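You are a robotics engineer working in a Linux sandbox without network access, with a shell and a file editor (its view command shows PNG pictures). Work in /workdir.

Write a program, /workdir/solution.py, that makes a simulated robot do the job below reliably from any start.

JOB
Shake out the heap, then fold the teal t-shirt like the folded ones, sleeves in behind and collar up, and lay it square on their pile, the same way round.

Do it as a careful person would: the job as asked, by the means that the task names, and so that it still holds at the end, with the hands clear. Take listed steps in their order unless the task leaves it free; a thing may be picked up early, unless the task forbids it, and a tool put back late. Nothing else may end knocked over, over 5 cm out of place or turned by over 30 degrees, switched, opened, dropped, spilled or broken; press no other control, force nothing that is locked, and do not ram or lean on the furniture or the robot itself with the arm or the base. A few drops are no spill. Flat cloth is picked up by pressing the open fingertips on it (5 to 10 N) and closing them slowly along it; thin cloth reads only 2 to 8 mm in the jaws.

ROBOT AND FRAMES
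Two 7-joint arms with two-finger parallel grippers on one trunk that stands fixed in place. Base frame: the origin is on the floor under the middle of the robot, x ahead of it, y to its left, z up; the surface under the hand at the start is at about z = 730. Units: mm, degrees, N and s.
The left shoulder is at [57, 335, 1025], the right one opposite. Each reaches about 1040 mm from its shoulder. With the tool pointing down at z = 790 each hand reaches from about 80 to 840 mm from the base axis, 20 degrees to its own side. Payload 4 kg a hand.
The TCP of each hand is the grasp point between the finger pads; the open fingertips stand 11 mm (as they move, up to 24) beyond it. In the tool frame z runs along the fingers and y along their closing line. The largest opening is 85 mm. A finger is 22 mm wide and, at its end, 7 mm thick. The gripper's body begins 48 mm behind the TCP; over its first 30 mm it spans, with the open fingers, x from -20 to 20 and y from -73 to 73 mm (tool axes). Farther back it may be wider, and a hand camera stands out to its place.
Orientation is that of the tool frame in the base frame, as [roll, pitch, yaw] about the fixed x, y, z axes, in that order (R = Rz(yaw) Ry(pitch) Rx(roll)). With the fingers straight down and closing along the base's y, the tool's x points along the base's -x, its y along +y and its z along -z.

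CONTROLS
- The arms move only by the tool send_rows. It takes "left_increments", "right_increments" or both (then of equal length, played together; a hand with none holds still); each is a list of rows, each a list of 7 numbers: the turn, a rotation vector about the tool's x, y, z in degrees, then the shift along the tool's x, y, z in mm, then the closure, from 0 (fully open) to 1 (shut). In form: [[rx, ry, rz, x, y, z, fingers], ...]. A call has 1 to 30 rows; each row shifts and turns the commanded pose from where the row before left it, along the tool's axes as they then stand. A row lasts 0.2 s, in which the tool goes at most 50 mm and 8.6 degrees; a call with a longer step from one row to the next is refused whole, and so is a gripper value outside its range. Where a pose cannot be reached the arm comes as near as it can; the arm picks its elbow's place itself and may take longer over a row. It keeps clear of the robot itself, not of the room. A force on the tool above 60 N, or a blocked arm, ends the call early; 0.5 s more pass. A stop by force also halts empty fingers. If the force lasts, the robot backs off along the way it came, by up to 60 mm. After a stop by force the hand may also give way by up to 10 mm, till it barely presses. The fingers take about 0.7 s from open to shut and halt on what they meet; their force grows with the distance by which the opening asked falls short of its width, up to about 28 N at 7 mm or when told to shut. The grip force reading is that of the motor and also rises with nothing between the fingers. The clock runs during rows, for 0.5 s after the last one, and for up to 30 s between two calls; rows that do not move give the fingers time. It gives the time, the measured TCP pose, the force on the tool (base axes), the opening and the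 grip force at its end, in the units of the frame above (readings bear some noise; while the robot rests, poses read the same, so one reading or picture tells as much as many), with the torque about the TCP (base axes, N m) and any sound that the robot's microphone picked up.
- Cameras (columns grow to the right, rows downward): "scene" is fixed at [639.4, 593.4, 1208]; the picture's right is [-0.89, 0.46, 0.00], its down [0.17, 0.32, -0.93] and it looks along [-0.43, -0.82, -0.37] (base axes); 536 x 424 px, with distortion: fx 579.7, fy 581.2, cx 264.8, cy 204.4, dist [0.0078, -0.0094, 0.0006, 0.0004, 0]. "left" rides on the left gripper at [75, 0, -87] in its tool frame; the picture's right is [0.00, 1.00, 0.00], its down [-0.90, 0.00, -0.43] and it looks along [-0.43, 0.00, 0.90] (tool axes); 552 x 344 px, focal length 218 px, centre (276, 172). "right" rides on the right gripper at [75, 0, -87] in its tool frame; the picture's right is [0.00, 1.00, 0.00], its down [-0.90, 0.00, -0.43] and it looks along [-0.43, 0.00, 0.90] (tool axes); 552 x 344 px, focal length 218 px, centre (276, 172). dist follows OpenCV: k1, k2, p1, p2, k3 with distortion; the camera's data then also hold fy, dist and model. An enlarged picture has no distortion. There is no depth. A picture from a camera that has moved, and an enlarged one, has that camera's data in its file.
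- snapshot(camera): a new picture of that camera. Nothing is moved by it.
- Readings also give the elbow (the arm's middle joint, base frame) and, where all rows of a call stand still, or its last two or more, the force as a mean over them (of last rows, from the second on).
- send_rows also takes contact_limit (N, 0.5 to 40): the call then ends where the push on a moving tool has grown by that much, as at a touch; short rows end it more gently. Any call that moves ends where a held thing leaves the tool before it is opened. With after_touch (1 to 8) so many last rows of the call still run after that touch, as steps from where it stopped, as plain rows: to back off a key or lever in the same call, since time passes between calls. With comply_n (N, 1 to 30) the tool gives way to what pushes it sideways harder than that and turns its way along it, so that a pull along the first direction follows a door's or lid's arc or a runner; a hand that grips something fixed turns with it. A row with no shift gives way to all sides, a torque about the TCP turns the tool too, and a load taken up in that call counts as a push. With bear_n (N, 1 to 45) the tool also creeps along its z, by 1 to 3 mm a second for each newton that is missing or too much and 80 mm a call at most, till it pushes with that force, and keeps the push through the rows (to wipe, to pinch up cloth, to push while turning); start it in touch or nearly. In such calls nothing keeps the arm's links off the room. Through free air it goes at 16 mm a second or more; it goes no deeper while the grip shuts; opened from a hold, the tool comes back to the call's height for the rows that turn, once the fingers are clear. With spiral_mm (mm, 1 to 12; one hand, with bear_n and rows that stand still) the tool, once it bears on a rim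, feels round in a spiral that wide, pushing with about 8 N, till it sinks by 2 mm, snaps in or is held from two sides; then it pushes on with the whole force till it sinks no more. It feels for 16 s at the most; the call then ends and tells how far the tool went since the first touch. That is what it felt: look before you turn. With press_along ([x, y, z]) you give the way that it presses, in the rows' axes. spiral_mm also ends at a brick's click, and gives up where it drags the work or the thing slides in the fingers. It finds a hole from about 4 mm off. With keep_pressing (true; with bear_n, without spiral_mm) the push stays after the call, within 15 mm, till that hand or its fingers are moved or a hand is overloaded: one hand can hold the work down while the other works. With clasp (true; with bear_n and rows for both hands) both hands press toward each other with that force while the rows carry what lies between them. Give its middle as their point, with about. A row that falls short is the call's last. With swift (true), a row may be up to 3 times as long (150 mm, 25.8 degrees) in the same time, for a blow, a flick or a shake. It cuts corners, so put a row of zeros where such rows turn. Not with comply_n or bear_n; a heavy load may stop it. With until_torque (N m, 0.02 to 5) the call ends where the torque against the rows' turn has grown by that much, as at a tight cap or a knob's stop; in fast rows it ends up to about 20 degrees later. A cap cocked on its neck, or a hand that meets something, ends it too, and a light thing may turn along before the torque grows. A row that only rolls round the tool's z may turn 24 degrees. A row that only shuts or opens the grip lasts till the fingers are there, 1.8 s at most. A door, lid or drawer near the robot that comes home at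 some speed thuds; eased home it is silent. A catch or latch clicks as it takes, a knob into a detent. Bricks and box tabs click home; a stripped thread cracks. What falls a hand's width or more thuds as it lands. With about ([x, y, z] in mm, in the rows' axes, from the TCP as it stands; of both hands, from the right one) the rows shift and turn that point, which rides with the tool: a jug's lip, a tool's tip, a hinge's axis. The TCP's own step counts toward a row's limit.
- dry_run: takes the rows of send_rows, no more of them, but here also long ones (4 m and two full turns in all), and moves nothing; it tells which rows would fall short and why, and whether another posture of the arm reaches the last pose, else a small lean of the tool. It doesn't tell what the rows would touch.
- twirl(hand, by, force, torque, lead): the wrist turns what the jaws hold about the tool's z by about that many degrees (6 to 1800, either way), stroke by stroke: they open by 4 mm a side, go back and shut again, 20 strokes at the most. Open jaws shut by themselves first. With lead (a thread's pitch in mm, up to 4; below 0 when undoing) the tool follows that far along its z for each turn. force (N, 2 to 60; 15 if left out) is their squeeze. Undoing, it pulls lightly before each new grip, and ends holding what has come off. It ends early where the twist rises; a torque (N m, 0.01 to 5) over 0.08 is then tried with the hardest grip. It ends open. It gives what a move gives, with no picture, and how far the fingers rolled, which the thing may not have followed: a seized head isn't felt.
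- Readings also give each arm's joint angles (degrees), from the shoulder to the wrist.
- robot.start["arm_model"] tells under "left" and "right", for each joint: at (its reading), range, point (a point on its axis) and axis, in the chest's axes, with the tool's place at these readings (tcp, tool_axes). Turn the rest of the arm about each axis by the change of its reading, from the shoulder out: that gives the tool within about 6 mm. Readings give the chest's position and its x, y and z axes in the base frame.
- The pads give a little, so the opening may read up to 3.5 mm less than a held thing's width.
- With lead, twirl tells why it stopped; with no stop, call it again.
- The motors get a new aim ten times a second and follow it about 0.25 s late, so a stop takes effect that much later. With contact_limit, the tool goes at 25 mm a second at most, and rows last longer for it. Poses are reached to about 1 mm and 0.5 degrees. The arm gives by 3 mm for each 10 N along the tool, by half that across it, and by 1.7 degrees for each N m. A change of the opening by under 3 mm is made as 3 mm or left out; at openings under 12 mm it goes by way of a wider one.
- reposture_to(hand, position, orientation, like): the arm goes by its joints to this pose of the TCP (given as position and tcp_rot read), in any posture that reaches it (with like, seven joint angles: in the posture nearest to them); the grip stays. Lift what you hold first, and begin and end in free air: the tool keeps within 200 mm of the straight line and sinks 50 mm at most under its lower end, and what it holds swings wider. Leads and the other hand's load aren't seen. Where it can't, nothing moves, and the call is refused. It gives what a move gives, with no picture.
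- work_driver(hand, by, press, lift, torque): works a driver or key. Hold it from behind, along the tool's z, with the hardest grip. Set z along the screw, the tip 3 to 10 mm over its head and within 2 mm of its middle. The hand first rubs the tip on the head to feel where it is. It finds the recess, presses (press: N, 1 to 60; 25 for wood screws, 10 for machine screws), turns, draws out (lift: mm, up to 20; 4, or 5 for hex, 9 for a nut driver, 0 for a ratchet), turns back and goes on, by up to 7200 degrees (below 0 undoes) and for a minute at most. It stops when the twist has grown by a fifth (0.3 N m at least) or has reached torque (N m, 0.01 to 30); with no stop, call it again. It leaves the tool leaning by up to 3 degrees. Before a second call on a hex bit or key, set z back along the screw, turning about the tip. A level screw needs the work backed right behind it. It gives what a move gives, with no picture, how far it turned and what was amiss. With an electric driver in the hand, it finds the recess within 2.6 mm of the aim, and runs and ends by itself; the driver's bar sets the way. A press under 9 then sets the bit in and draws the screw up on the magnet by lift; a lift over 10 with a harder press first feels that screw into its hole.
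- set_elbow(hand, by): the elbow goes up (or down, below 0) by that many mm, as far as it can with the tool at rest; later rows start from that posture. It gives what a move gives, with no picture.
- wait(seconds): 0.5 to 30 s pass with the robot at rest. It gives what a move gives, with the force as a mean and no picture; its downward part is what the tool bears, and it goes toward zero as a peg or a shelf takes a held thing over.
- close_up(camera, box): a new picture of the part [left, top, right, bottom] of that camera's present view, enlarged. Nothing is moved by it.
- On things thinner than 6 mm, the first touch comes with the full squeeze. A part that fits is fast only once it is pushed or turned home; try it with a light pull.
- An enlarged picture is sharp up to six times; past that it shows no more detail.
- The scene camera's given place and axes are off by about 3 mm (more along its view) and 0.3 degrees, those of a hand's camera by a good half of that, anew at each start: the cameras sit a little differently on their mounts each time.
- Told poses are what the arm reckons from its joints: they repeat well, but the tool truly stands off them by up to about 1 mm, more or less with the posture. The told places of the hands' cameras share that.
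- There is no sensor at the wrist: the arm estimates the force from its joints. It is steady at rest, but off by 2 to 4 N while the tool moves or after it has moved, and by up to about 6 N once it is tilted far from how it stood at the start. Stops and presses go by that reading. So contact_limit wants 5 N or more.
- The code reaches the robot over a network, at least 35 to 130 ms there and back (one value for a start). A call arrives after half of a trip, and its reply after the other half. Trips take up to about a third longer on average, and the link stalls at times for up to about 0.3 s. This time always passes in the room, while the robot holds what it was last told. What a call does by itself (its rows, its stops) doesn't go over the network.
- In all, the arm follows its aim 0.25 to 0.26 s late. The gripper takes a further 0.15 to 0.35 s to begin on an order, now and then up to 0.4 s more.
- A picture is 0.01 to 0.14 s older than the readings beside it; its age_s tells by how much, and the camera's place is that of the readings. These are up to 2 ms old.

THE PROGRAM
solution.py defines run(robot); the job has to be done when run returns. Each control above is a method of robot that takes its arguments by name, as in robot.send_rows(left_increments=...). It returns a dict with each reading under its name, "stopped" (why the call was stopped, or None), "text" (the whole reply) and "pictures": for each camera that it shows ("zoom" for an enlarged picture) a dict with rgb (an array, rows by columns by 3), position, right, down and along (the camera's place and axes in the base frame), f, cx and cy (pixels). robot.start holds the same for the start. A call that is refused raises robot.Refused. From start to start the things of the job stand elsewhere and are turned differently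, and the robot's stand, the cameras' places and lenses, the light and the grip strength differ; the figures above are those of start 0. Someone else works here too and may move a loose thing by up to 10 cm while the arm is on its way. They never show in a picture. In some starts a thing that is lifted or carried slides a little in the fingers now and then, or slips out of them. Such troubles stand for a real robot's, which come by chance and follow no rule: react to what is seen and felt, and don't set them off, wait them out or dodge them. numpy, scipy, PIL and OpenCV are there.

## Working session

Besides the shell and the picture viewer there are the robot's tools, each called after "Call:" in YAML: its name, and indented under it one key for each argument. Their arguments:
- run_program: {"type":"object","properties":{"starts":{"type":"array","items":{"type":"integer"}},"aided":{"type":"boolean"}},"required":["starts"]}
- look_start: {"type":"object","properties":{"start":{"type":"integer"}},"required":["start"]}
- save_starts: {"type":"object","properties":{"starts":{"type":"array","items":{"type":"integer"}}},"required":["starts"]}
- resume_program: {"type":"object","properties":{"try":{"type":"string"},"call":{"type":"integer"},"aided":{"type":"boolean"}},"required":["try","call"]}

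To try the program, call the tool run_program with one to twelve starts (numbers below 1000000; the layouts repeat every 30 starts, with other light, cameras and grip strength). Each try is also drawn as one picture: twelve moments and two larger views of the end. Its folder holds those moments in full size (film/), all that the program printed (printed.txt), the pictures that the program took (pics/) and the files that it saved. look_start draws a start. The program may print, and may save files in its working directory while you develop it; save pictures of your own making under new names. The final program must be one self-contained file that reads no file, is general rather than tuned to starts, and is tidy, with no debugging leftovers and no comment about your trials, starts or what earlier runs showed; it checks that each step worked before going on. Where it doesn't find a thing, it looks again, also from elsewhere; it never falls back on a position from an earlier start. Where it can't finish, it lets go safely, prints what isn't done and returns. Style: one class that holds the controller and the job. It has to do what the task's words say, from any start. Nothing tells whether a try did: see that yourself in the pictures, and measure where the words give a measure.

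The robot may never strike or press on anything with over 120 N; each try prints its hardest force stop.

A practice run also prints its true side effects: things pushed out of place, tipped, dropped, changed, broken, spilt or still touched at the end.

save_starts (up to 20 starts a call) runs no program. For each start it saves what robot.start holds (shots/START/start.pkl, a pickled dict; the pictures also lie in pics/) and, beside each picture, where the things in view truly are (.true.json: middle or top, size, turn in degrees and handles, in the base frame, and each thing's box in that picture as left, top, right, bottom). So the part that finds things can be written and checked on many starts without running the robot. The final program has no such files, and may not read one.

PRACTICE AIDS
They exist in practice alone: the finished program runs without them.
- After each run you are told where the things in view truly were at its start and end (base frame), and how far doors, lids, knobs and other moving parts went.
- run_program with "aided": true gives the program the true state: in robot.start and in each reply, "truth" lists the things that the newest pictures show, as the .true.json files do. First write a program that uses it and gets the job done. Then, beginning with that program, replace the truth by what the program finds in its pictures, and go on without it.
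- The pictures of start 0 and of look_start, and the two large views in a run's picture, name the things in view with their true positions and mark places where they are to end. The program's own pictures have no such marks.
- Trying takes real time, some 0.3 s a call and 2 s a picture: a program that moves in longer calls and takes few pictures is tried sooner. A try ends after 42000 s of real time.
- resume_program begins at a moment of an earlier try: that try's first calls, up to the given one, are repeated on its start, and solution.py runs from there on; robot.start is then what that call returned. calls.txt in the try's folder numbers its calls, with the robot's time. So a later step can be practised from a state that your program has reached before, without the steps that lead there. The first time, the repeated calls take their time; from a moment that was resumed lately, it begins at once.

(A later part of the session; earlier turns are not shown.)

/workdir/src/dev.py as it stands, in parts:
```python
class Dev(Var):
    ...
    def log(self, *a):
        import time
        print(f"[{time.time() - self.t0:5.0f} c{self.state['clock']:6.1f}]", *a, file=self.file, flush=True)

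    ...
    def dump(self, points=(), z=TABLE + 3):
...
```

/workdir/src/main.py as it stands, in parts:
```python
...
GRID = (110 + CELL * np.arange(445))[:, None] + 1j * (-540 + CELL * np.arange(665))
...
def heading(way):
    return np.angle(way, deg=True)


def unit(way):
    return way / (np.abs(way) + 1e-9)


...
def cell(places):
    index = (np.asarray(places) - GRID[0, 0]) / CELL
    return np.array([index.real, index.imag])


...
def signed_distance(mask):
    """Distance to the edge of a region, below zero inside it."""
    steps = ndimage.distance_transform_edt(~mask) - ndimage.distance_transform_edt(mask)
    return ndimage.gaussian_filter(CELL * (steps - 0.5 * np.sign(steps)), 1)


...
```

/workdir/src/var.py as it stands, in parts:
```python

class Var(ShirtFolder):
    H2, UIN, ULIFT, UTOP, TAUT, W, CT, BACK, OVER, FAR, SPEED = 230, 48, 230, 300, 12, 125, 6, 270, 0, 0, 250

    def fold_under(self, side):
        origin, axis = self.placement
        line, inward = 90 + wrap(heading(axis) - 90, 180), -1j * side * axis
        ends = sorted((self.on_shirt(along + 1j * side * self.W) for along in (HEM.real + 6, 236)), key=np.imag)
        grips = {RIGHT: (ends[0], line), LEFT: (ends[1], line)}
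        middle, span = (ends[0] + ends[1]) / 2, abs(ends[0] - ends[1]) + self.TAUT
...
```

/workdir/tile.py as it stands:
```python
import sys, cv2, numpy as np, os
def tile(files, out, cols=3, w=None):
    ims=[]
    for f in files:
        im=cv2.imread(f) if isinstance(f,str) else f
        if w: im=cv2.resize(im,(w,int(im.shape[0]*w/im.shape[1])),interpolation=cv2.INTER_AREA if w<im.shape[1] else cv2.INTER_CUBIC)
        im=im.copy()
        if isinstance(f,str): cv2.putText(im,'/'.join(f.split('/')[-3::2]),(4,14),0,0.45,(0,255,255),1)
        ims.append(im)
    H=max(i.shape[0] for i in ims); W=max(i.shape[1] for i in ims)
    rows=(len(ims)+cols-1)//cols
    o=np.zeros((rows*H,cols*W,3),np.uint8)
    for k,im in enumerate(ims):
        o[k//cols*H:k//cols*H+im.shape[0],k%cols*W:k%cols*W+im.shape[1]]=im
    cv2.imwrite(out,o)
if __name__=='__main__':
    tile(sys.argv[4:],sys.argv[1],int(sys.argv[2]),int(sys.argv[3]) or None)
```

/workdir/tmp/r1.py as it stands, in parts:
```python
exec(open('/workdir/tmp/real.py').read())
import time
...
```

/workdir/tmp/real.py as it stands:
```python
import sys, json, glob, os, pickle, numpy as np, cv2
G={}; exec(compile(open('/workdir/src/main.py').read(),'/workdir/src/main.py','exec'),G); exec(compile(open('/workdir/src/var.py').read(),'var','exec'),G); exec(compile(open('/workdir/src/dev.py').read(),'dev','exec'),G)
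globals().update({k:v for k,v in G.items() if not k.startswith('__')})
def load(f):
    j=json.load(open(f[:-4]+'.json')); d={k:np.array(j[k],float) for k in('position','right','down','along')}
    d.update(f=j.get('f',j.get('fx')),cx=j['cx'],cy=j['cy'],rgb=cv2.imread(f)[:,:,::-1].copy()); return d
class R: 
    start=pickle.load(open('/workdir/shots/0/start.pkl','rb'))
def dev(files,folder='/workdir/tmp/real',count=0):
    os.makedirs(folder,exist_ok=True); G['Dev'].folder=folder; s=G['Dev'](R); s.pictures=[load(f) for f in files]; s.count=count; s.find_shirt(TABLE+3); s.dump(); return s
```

View /workdir/tmp/a.png

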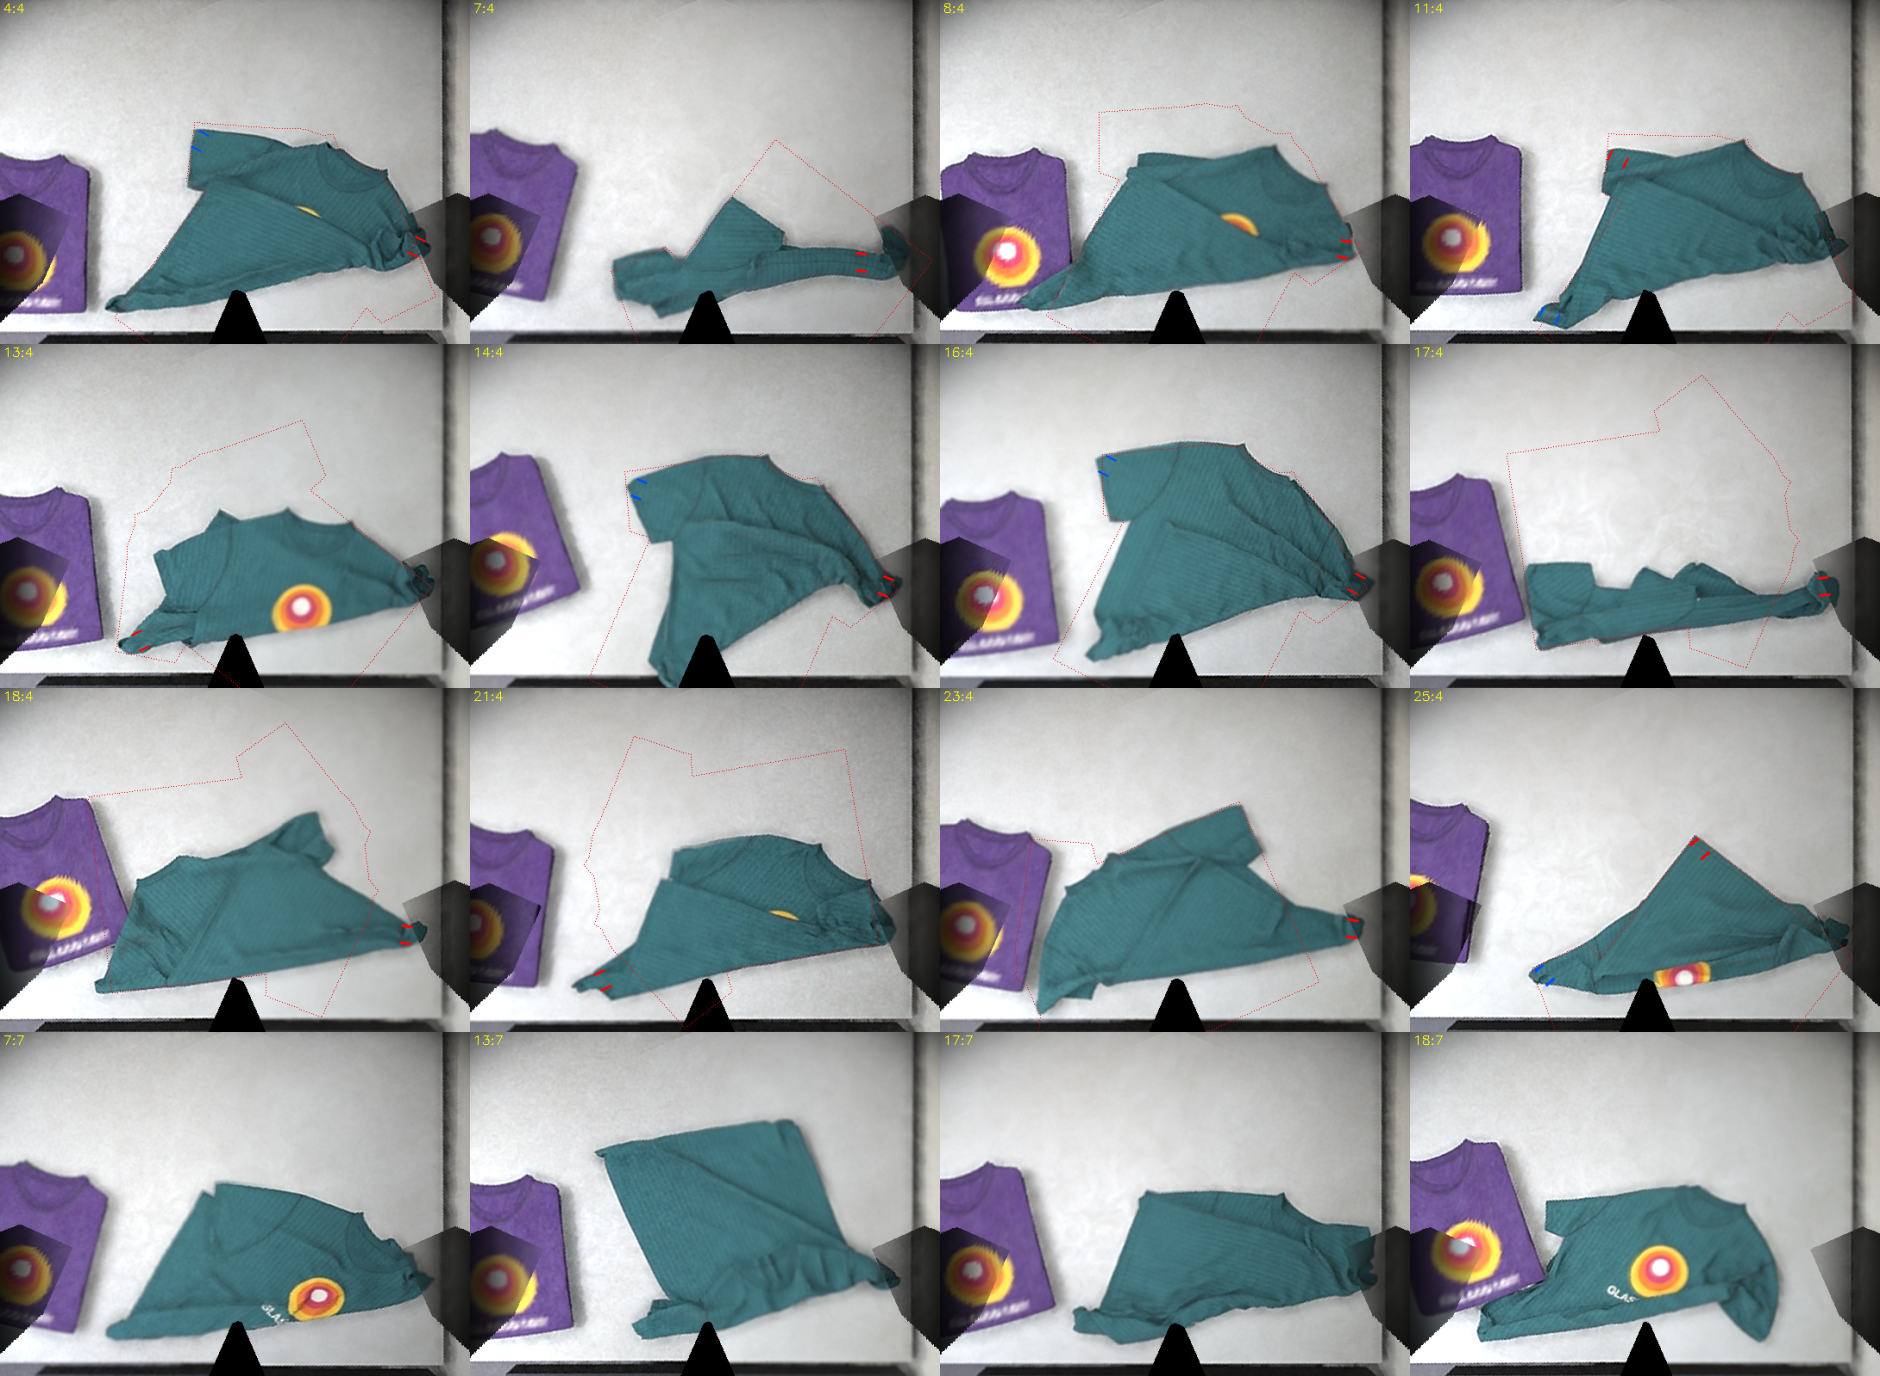

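```bash
cd /workdir; ls runs/008_start4/pics | grep png | tr '\n' ' '; echo; ls runs/006_start0/pics | grep png | tr '\n' ' '; python3 - <<'E'
import sys,glob,cv2
sys.path.insert(0,'/workdir')
from tile import tile
ims=[]
for n,k in ((4,5),(4,6),(11,5),(11,6),(14,5),(14,6),(16,5),(16,6),(25,5),(25,6),(8,7),(21,7),(23,7)):
        f=f'runs/008_start{n}/dbg_{k:02d}.png'
        im=cv2.imread(f)[20:-25,120:]; cv2.putText(im,f'{n}:{k}',(3,14),0,.5,(0,255,255),1); ims.append(im)
tile(ims,'tmp/a.png',4,470)
E
```

```text
000_left.png 000_right.png 000_scene.png 005_left.png 006_right.png 007_scene.png 015_left.png 025_left.png 040_left.png 041_right.png 043_scene.png 062_left.png 063_right.png 064_scene.png 080_left.png 081_right.png 082_scene.png 
000_left.png 000_right.png 000_scene.png 002_left.png 003_right.png 015_left.png 016_scene.png 019_left.png 030_left.png 031_scene.png 034_left.png 045_left.png 046_scene.png 048_left.png 058_scene.png 063_left.png 064_right.png 065_zoom.png 066_zoom.png 
```

View /workdir/tmp/a.png

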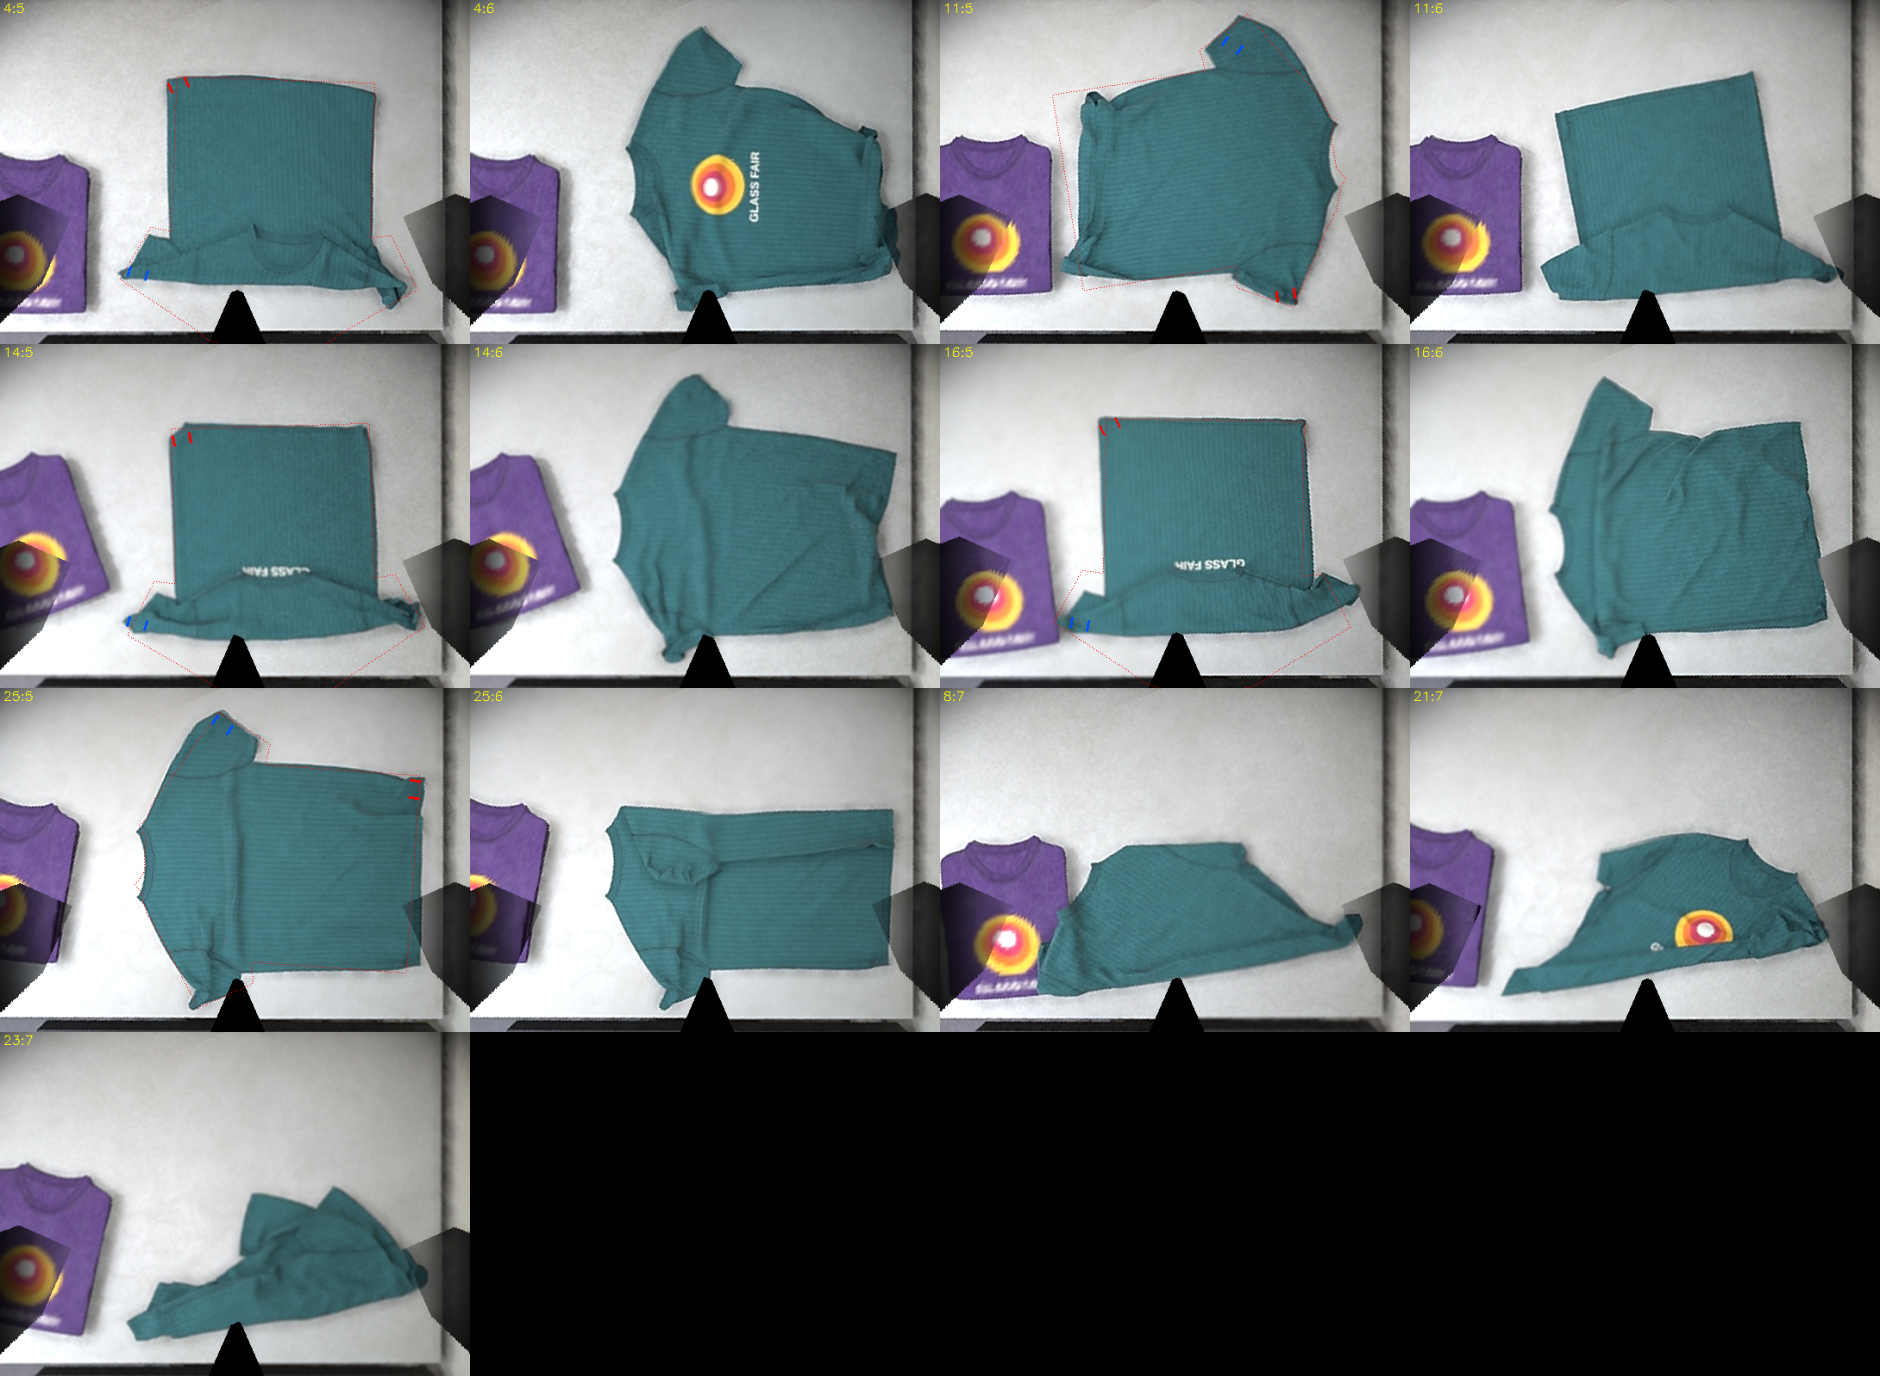

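```bash
cd /workdir; cp src/main.py tmp/main_v3.py; cat > tmp/mkset.py <<'E'
exec(open('/workdir/tmp/real.py').read())
import re
out=[]
for d in sorted(glob.glob('/workdir/runs/00[68]_start*')):
    rs=sorted(glob.glob(d+'/pics/*_right.png'))[2:]
    for r in rs:
        k=int(os.path.basename(r)[:3]); l=f'{d}/pics/{k-1:03d}_left.png'
        if os.path.exists(l): out.append((d[-9:].replace('_start','').replace('start','').replace('tart','')+f':{k}',[l,r]))
data=[]
for name,fs in out:
    s=dev(fs); data.append((name,s.shirt,s.ink,s.image))
pickle.dump(data,open('/workdir/tmp/set.pkl','wb')); print(len(data))
E
python3 tmp/mkset.py; cat sim/piles.json | head -c 900
```

```text
40
{"0": [466.0, 400.0, 4.0], "1": [446.0, 415.0, 4.0], "2": [512.0, 457.0, -5.0], "3": [389.0, 443.0, 1.0], "4": [419.0, 481.0, -1.0], "5": [476.0, 394.0, -18.0], "6": [457.0, 441.0, 14.0], "7": [463.0, 459.0, -13.0], "8": [425.0, 383.0, 5.0], "10": [474.0, 523.0, 22.0], "11": [459.0, 427.0, 1.0], "12": [477.0, 464.0, -3.0], "13": [432.0, 460.0, 7.0], "14": [507.0, 475.0, 20.0], "15": [494.0, 388.0, 2.0], "16": [430.0, 422.0, 8.0], "17": [458.0, 455.0, 15.0], "18": [506.0, 417.0, 20.0], "19": [406.0, 495.0, 4.0], "20": [516.0, 516.0, 20.0], "21": [462.0, 501.0, -6.0], "22": [475.0, 404.0, -12.0], "23": [457.0, 446.0, -11.0], "24": [469.0, 419.0, -14.0], "25": [513.0, 521.0, -8.0], "26": [474.0, 443.0, -15.0], "27": [491.0, 498.0, -1.0], "28": [464.0, 526.0, 10.0], "29": [474.0, 487.0, 17.0]}
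```

```bash
cd /workdir; cat > tmp/col.py <<'E'
exec(open('/workdir/tmp/real.py').read())
sys.path.insert(0,'/workdir'); from tile import tile
import time
data=pickle.load(open('/workdir/tmp/set.pkl','rb'))
def find_collar(self):
    rim=max(cv2.findContours(np.uint8(self.shirt),cv2.RETR_EXTERNAL,cv2.CHAIN_APPROX_NONE)[0],key=len)[:,0]
    rim=GRID[rim[:,1],rim[:,0]]
    rim=ndimage.gaussian_filter1d(rim,1,mode='wrap')
    bend=heading((np.roll(rim,-10)-rim)/(rim-np.roll(rim,10)))
    bend*=np.sign(bend.sum())
    tips=np.flatnonzero((bend==ndimage.maximum_filter1d(bend,15,mode='wrap'))&(bend>25))
    out=[]
    for a in tips:
        for b in tips:
            n=(b-a)%len(rim); chord=rim[b]-rim[a]
            if not 95<abs(chord)<165 or n>105: continue
            walk=(np.roll(rim,-a+45)[:n+91]-rim[a])/unit(chord)
            side=np.sign(np.sum((np.conj(rim)*np.roll(rim,-1)).imag))
            depth=side*walk.imag
            arc=slice(45,46+n); t=walk.real[arc]/abs(chord)
            basis=(np.clip(4*t*(1-t),0,1))**0.8
            sag=basis@depth[arc]/(basis@basis); rms=np.std(depth[arc]-sag*basis)
            slopes=[np.degrees(np.arctan2(depth[k],s*(walk.real[k]-o))) for k,s,o in((10,-1,0),(-11,1,abs(chord)))]
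            score=((abs(chord)-138)/14)**2+((sag-20)/8)**2+(rms/2.5)**2+sum(min(((s-32)/14)**2,4) for s in slopes)
            out.append((score,rim[a],rim[b],abs(chord),sag,rms,slopes,bend[a],bend[b]))
    return sorted(out,key=lambda o:o[0])
ims=[]
s=G['ShirtFolder'](R)
for name,shirt,ink,im in data:
    s.shirt=shirt; s.distance=signed_distance(shirt); c=find_collar(s); im=im.copy()
    for k,o in enumerate(c[:2]):
        if o[0]<25: cv2.line(im,*[tuple(int(v) for v in cell(p)[::-1]) for p in o[1:3]],(0,0,255) if k==0 else (255,0,255),2 if k==0 else 1)
    im=np.ascontiguousarray(im[::-1,::-1][20:-25,130:-20]); txt=name+' '+' '.join(f'{o[0]:.1f}' for o in c[:2])
    cv2.putText(im,txt,(3,24),0,.8,(0,0,255),2); ims.append(im)
    if c: o=c[0]; print(txt,np.round(np.r_[o[3:6],o[6],o[7:]],1))
tile(ims,'/workdir/tmp/a.png',7,280)
E
python3 tmp/col.py
```

```text
060:64 3.2 15.2 [154.9  13.6   1.4  30.7  20.1  62.8  52.3]
061:62 38.9 86.5 [130.  -25.    3.5 118.7  45.8  45.3  27.6]
610:62 12.4 16.7 [140.9  -3.1   0.7  81.8  33.5  66.7  67.9]
612:63 12.8 [132.5  -3.2   1.1  80.4  34.1  58.6  56.9]
615:63 3.9 12.3 [130.3   9.8   1.7  33.7  14.9  62.5  38.1]
619:50 5.9 9.3 [140.8  15.5   3.1 104.3  32.5  76.6  34.8]
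062:63 2.8 92.1 [149.   17.8   1.   50.9  26.4  37.6  63.8]
622:65 1.7 2.5 [149.5  16.    0.5  24.2  23.4  48.2  58.2]
063:64 12.5 [144.1   2.2   3.7 108.8  17.   73.5  35.8]
065:63 1.9 10.9 [142.5  10.5   1.4  28.   29.5  53.6  58.1]
066:63 8.9 76.7 [152.5  23.4   5.9  14.2  40.9  63.3  65.3]
069:64 8.1 19.3 [137.3   5.1   1.7  25.7  99.2  28.  121.6]
811:43 2.3 [152.3  14.5   0.6  29.2  43.7  55.6  62.6]
811:62 1.6 16.3 [146.   15.3   1.2  21.5  27.9  49.4  55.9]
813:41 1.1 3.3 [147.2  16.1   1.   25.5  27.7  50.6  60. ]
813:75 14.9 38.7 [ 1.249e+02  5.000e-01  7.000e-01  9.740e+01 -1.000e-01  3.780e+01
  5.000e+01]
814:40 1.3 13.2 [144.9  15.3   0.8  24.1  24.2  50.6  46.6]
814:61 70.2 [ 98.9 -24.8  12.9  39.1 114.3  62.8  39.9]
814:79 1.6 20.6 [152.   16.    0.8  25.4  33.1  51.7  56.5]
816:80 3.2 12.0 [154.6  26.4   1.4  21.1  24.5  69.4  52. ]
817:45 9.4 10.6 [104.4  22.4   4.2  20.4  33.7  41.3  61.7]
817:80 15.3 16.2 [109.5  -4.6   0.8  26.9  14.7  30.9  43.6]
818:45 8.9 [114.5   2.5   1.3  31.4  46.1  33.6  56.8]
818:79 8.7 [106.6   5.9   0.8  34.7  22.7  50.   30.8]
821:44 1.9 15.3 [141.2  14.8   1.   19.2  22.8  48.5  46.8]
821:80 0.9 11.7 [141.3  16.5   1.   26.1  24.3  61.1  57.1]
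823:46 4.2 10.1 [121.8  10.    2.   23.4  25.4  64.8  43.3]
823:81 12.0 14.3 [112.8  11.4   2.8  53.5  91.7  59.4  76.2]
825:43 17.2 40.5 [116.9   7.6   5.3 103.7   4.1  82.3  35.8]
825:60 1.5 18.4 [152.   16.2   0.7  28.8  27.   56.   57.6]
825:83 1.9 26.4 [152.   15.7   0.6  42.2  28.5  56.   58. ]
084:41 6.8 8.5 [147.1   2.1   2.8  35.3  29.1  54.1  25.6]
084:63 12.6 [115.1   2.5   2.4  25.9 119.   67.1 106.9]
084:81 1.5 13.5 [150.3  15.    0.7  25.6  34.   50.9  60.4]
087:45 10.4 15.3 [110.   11.5   2.6  61.3  37.2  63.9  57.3]
087:76 11.1 11.6 [154.1  10.    6.   12.1  22.2  33.8  57.2]
088:42 2.7 5.7 [148.6  13.3   1.4  28.5  46.4  61.6  53.2]
088:76 1.6 18.4 [139.5  16.5   1.2  23.4  20.   56.   70.7]
```

View /workdir/tmp/a.png

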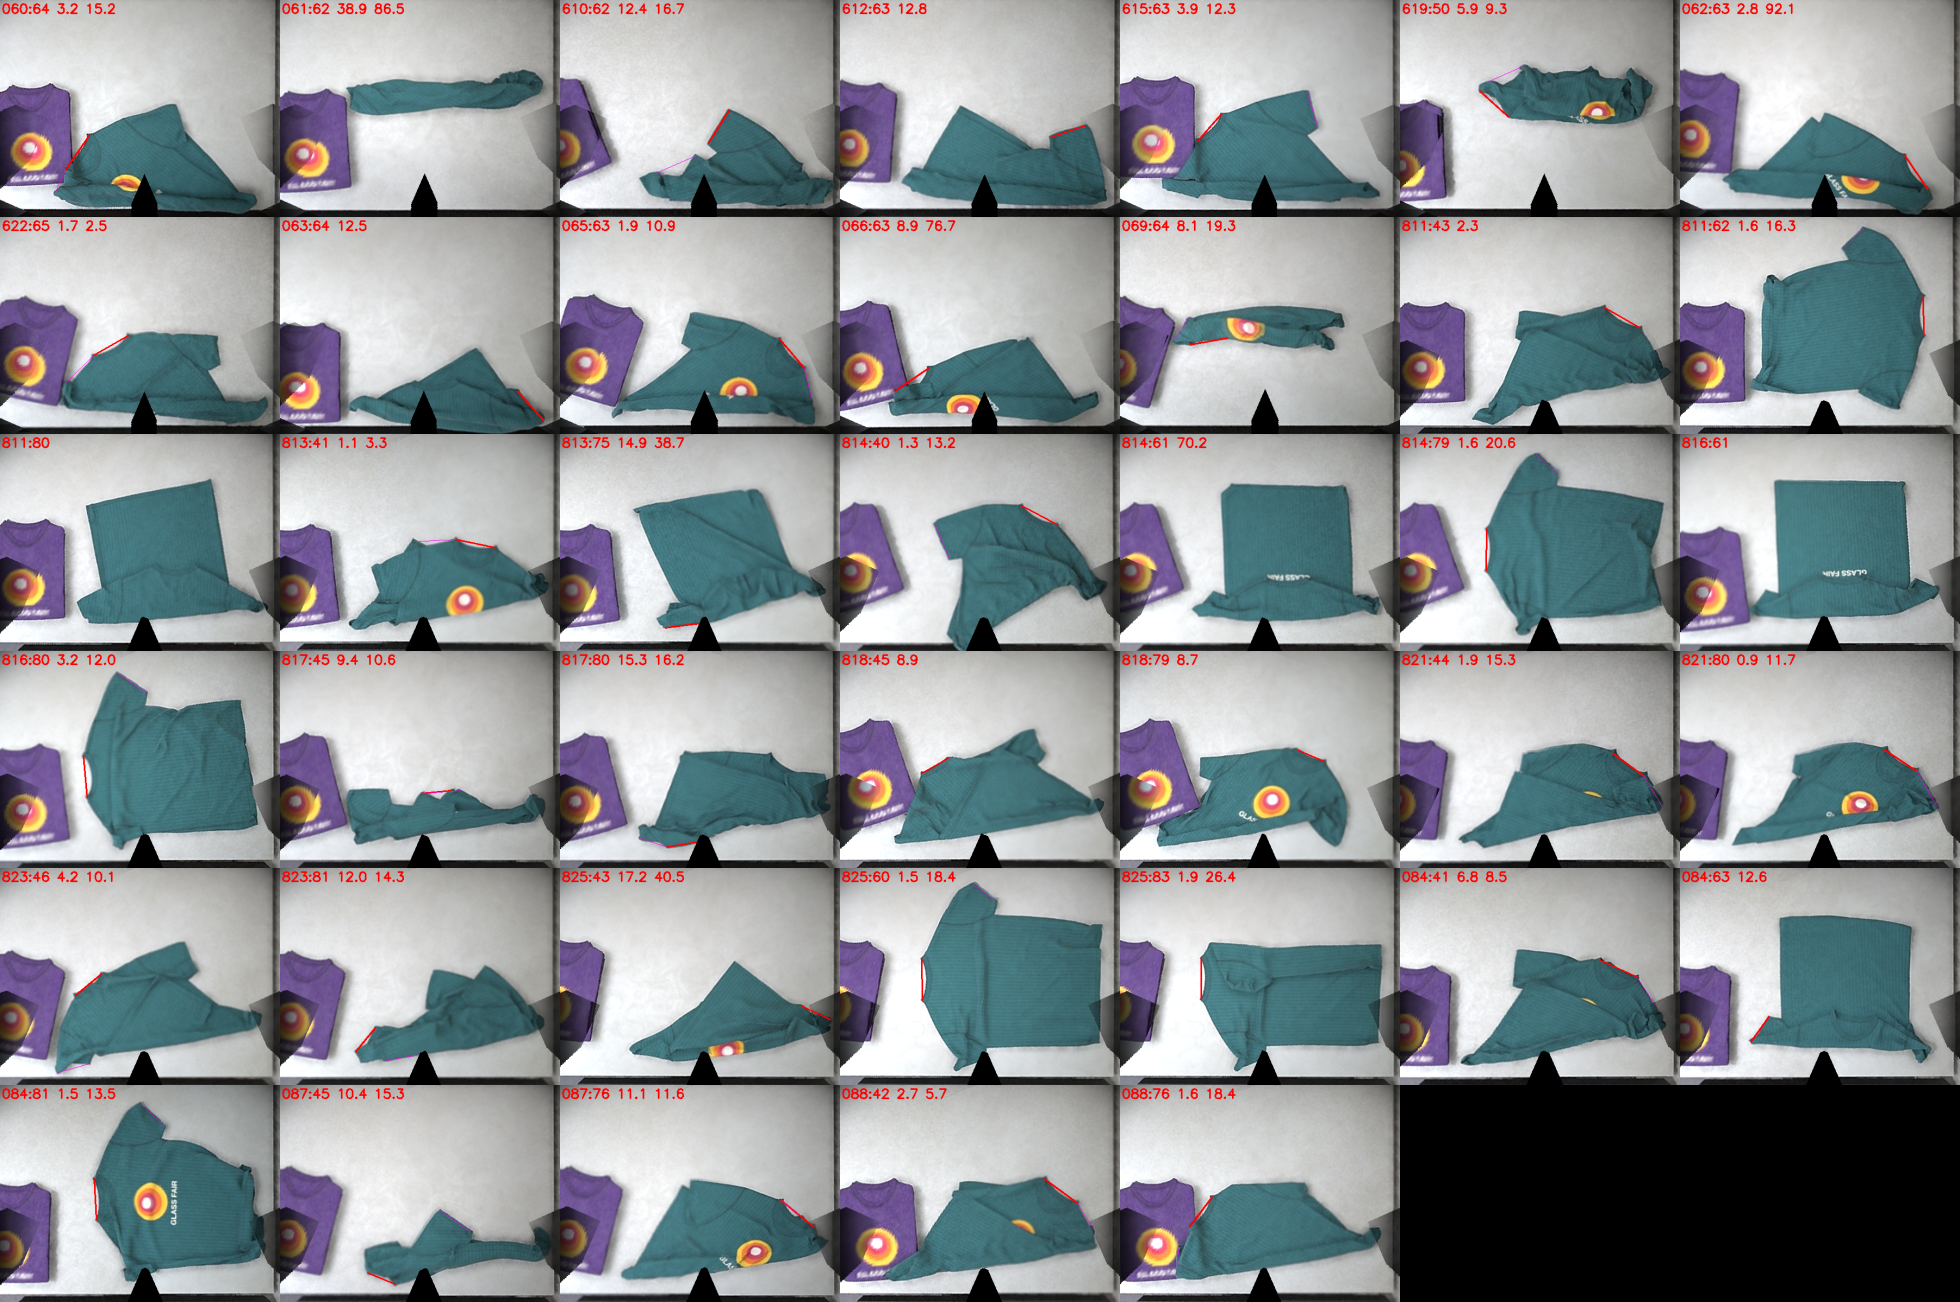

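```bash
cd /workdir; python3 - <<'E'
import re,glob
for d in sorted(glob.glob('runs/008_*')):
    out=[];cur=None;ctx=''
    for l in open(d+'/log.txt',errors='ignore'):
        m=re.search(r'>> (\w+)',l)
        if m and m[1]=='pinch': hs=[h[0] for h in re.findall(r"'(left|right)'",l)]; out.append(ctx[-5:]+':'); cur=hs
        elif m and m[1] in('lay_by_diagonal','lay_by_corners','fold_over'): ctx=m[1]
        if 'bear_n' in l and cur:
            for h in cur:
                m=re.search(r'\| '+h+r' .*? w([\d.]+) g(\d+)',l); out[-1]+=f' {h}{m[1]}/{m[2]}'
    print(d[-7:],' | '.join(o for o in out if not o.startswith('gonal')), '   diag:',' '.join(o.split()[-1] for o in out if o.startswith('gonal')))
E
cat runs/009_start30/log.txt 2>/dev/null | cut -c1-200 | head -30; ls runs/009_start30
```

```text
start11 rners: l4.0/23 r6.8/3 l4.0/23 r4.0/5 | rners: l5.6/3 r6.4/4 l3.6/23 r4.4/23    diag: r6.8/14 r5.2/23 l4.0/8
start13     diag: r8.0/22 r4.0/24 l5.6/17 r8.0/20 r3.6/24 l4.8/24
start14 rners: l4.5/5 r6.3/10 l3.3/36 r6.3/13 | rners: l3.9/36 r4.5/8 l3.9/36 r3.6/36    diag: r2.7/30 r4.5/11 l2.1/32
start16 rners: l4.2/23 r6.5/4 l4.2/23 r5.3/6 | rners: l6.1/3 r4.9/2 l2.7/22 r3.0/4    diag: r2.3/23 r3.0/23 l5.3/14
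start17     diag: r3.8/39 r3.8/39 l5.2/6 r3.1/38 r3.5/39 l4.9/38
start18     diag: r2.9/21 r4.0/32 l5.2/8 r6.8/28 r3.6/32 l4.4/32
start21     diag: r5.9/20 r5.2/29 l8.0/11 r8.0/14 r3.5/29 l3.5/30
start23     diag: r4.9/27 r6.8/13 l3.6/27 r5.2/7 r4.3/8 l4.9/27
start25 rners: l4.4/36 r4.0/36 | _over: r4.8/11 l4.8/9 r4.0/36 l3.6/36    diag: r2.4/35 r7.2/14 l3.6/36
_start4 rners: l6.0/3 r7.5/4 l5.5/5 r5.5/16 | rners: l2.5/10 r7.2/3 l2.5/22 r3.2/22    diag: r8.5/22 r4.5/22 l3.2/22
_start7     diag: r6.7/18 r4.0/11 l8.0/10 r7.7/37 r4.5/39 l4.8/38
_start8     diag: r8.1/18 r8.1/9 l3.5/25 r6.5/11 r4.3/25 l4.9/26
[    0 c   0.0] Tue Dec 29 23:07:33 2026
[    0 c   0.0] variant 1.2 40
[   15 c   8.1] went right | l 510,186,1049 e0,0,0 F1,1,1 w85.1 g0 q-5,27,-37,76,16,82,149 el31,70,-10 | r 411,-179,1339 e0,0,-0 F0,0,-2 w85.1 g0 q6,-1,-16,58,-1,98,2 el-2,-0,-1
[   32 c  16.3] went left | l 411,179,1340 e-0,-0,1 F-1,0,0 w85.1 g0 q17,-1,-6,58,-1,99,1 el-0,1,-1 | r 411,-179,1339 e-0,0,-0 F-2,0,-2 w85.1 g0 q6,-1,-16,58,-1,98,2 el-2,-0,-1
[   40 c  18.7] went left | l 410,379,1339 e0,1,-0 F1,0,-2 w85.1 g0 q-3,-5,4,61,0,99,1 el-0,2,-0 | r 410,-179,1339 e-0,0,-0 F-1,1,-2 w85.1 g0 q6,-1,-16,58,-1,98,2 el-2,-0,-1
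[   48 c  22.0] went right | l 410,379,1340 e0,0,-0 F0,1,-1 w85.1 g0 q-3,-5,4,61,0,99,1 el-0,2,-0 | r 504,126,910 e-0,0,-0 F-1,-0,-1 w85.1 g0 q47,52,3,51,-2,78,15 el1,1,5
[   66 c  23.5] sent 4 | l 410,379,1340 e-0,0,0 F1,1,-1 w85.1 g0 q-3,-5,4,61,0,99,1 el-0,2,-0 | r 504,126,761 e0,-0,0 F-0,-1,-1 w40.1 g0 q46,61,2,60,-2,60,15 el3,1,4
[  216 c  26.4] sent 7 bear_n | l 410,379,1340 e-0,-0,0 F1,1,-1 w85.1 g0 q-3,-5,4,61,0,99,1 el-0,2,-0 | r 504,130,758 e-0,3,-3 F-3,-0,10 w6.5 g11 q47,61,2,60,-2,59,14 el2,3,3
[  295 c  28.0] sent 5 bear_n | l 410,379,1340 e0,0,0 F1,1,-1 w85.1 g0 q-3,-5,4,61,0,99,1 el0,2,-0 | r 505,129,758 e1,-1,-0 F-3,0,8 w4.0 g30 q46,61,2,60,-2,59,14 el2,-0,7
[  375 c  29.7] sent 4 | l 410,379,1340 e0,0,0 F-1,0,0 w85.1 g0 q-3,-5,5,61,0,99,1 el-1,2,-0 | r 587,148,767 e-1,-2,-7 F-1,-1,-1 w4.0 g30 q42,73,2,30,-2,77,18 el5,-0,8
[  508 c  32.6] sent 11 | l 410,379,1340 e-0,-0,0 F-2,1,-0 w85.1 g0 q-3,-5,5,61,-0,99,1 el0,2,-0 | r 568,124,760 e0,4,7 F-2,2,8 w4.4 g30 q42,67,1,45,-1,68,18 el3,-1,10
[  571 c  33.8] sent 2 | l 410,379,1340 e0,-0,-0 F-1,1,-1 w85.1 g0 q-3,-5,4,61,-0,99,1 el0,2,-0 | r 568,118,847 e0,-3,-7 F-2,-0,-1 w4.0 g30 q42,62,1,40,-0,78,18 el4,-1,5
[  571 c  33.8] end Tue Dec 29 23:17:04 2026
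calls.txt
dbg_01.png
film
film.png
log.txt
pics
printed.txt
solution.py
```

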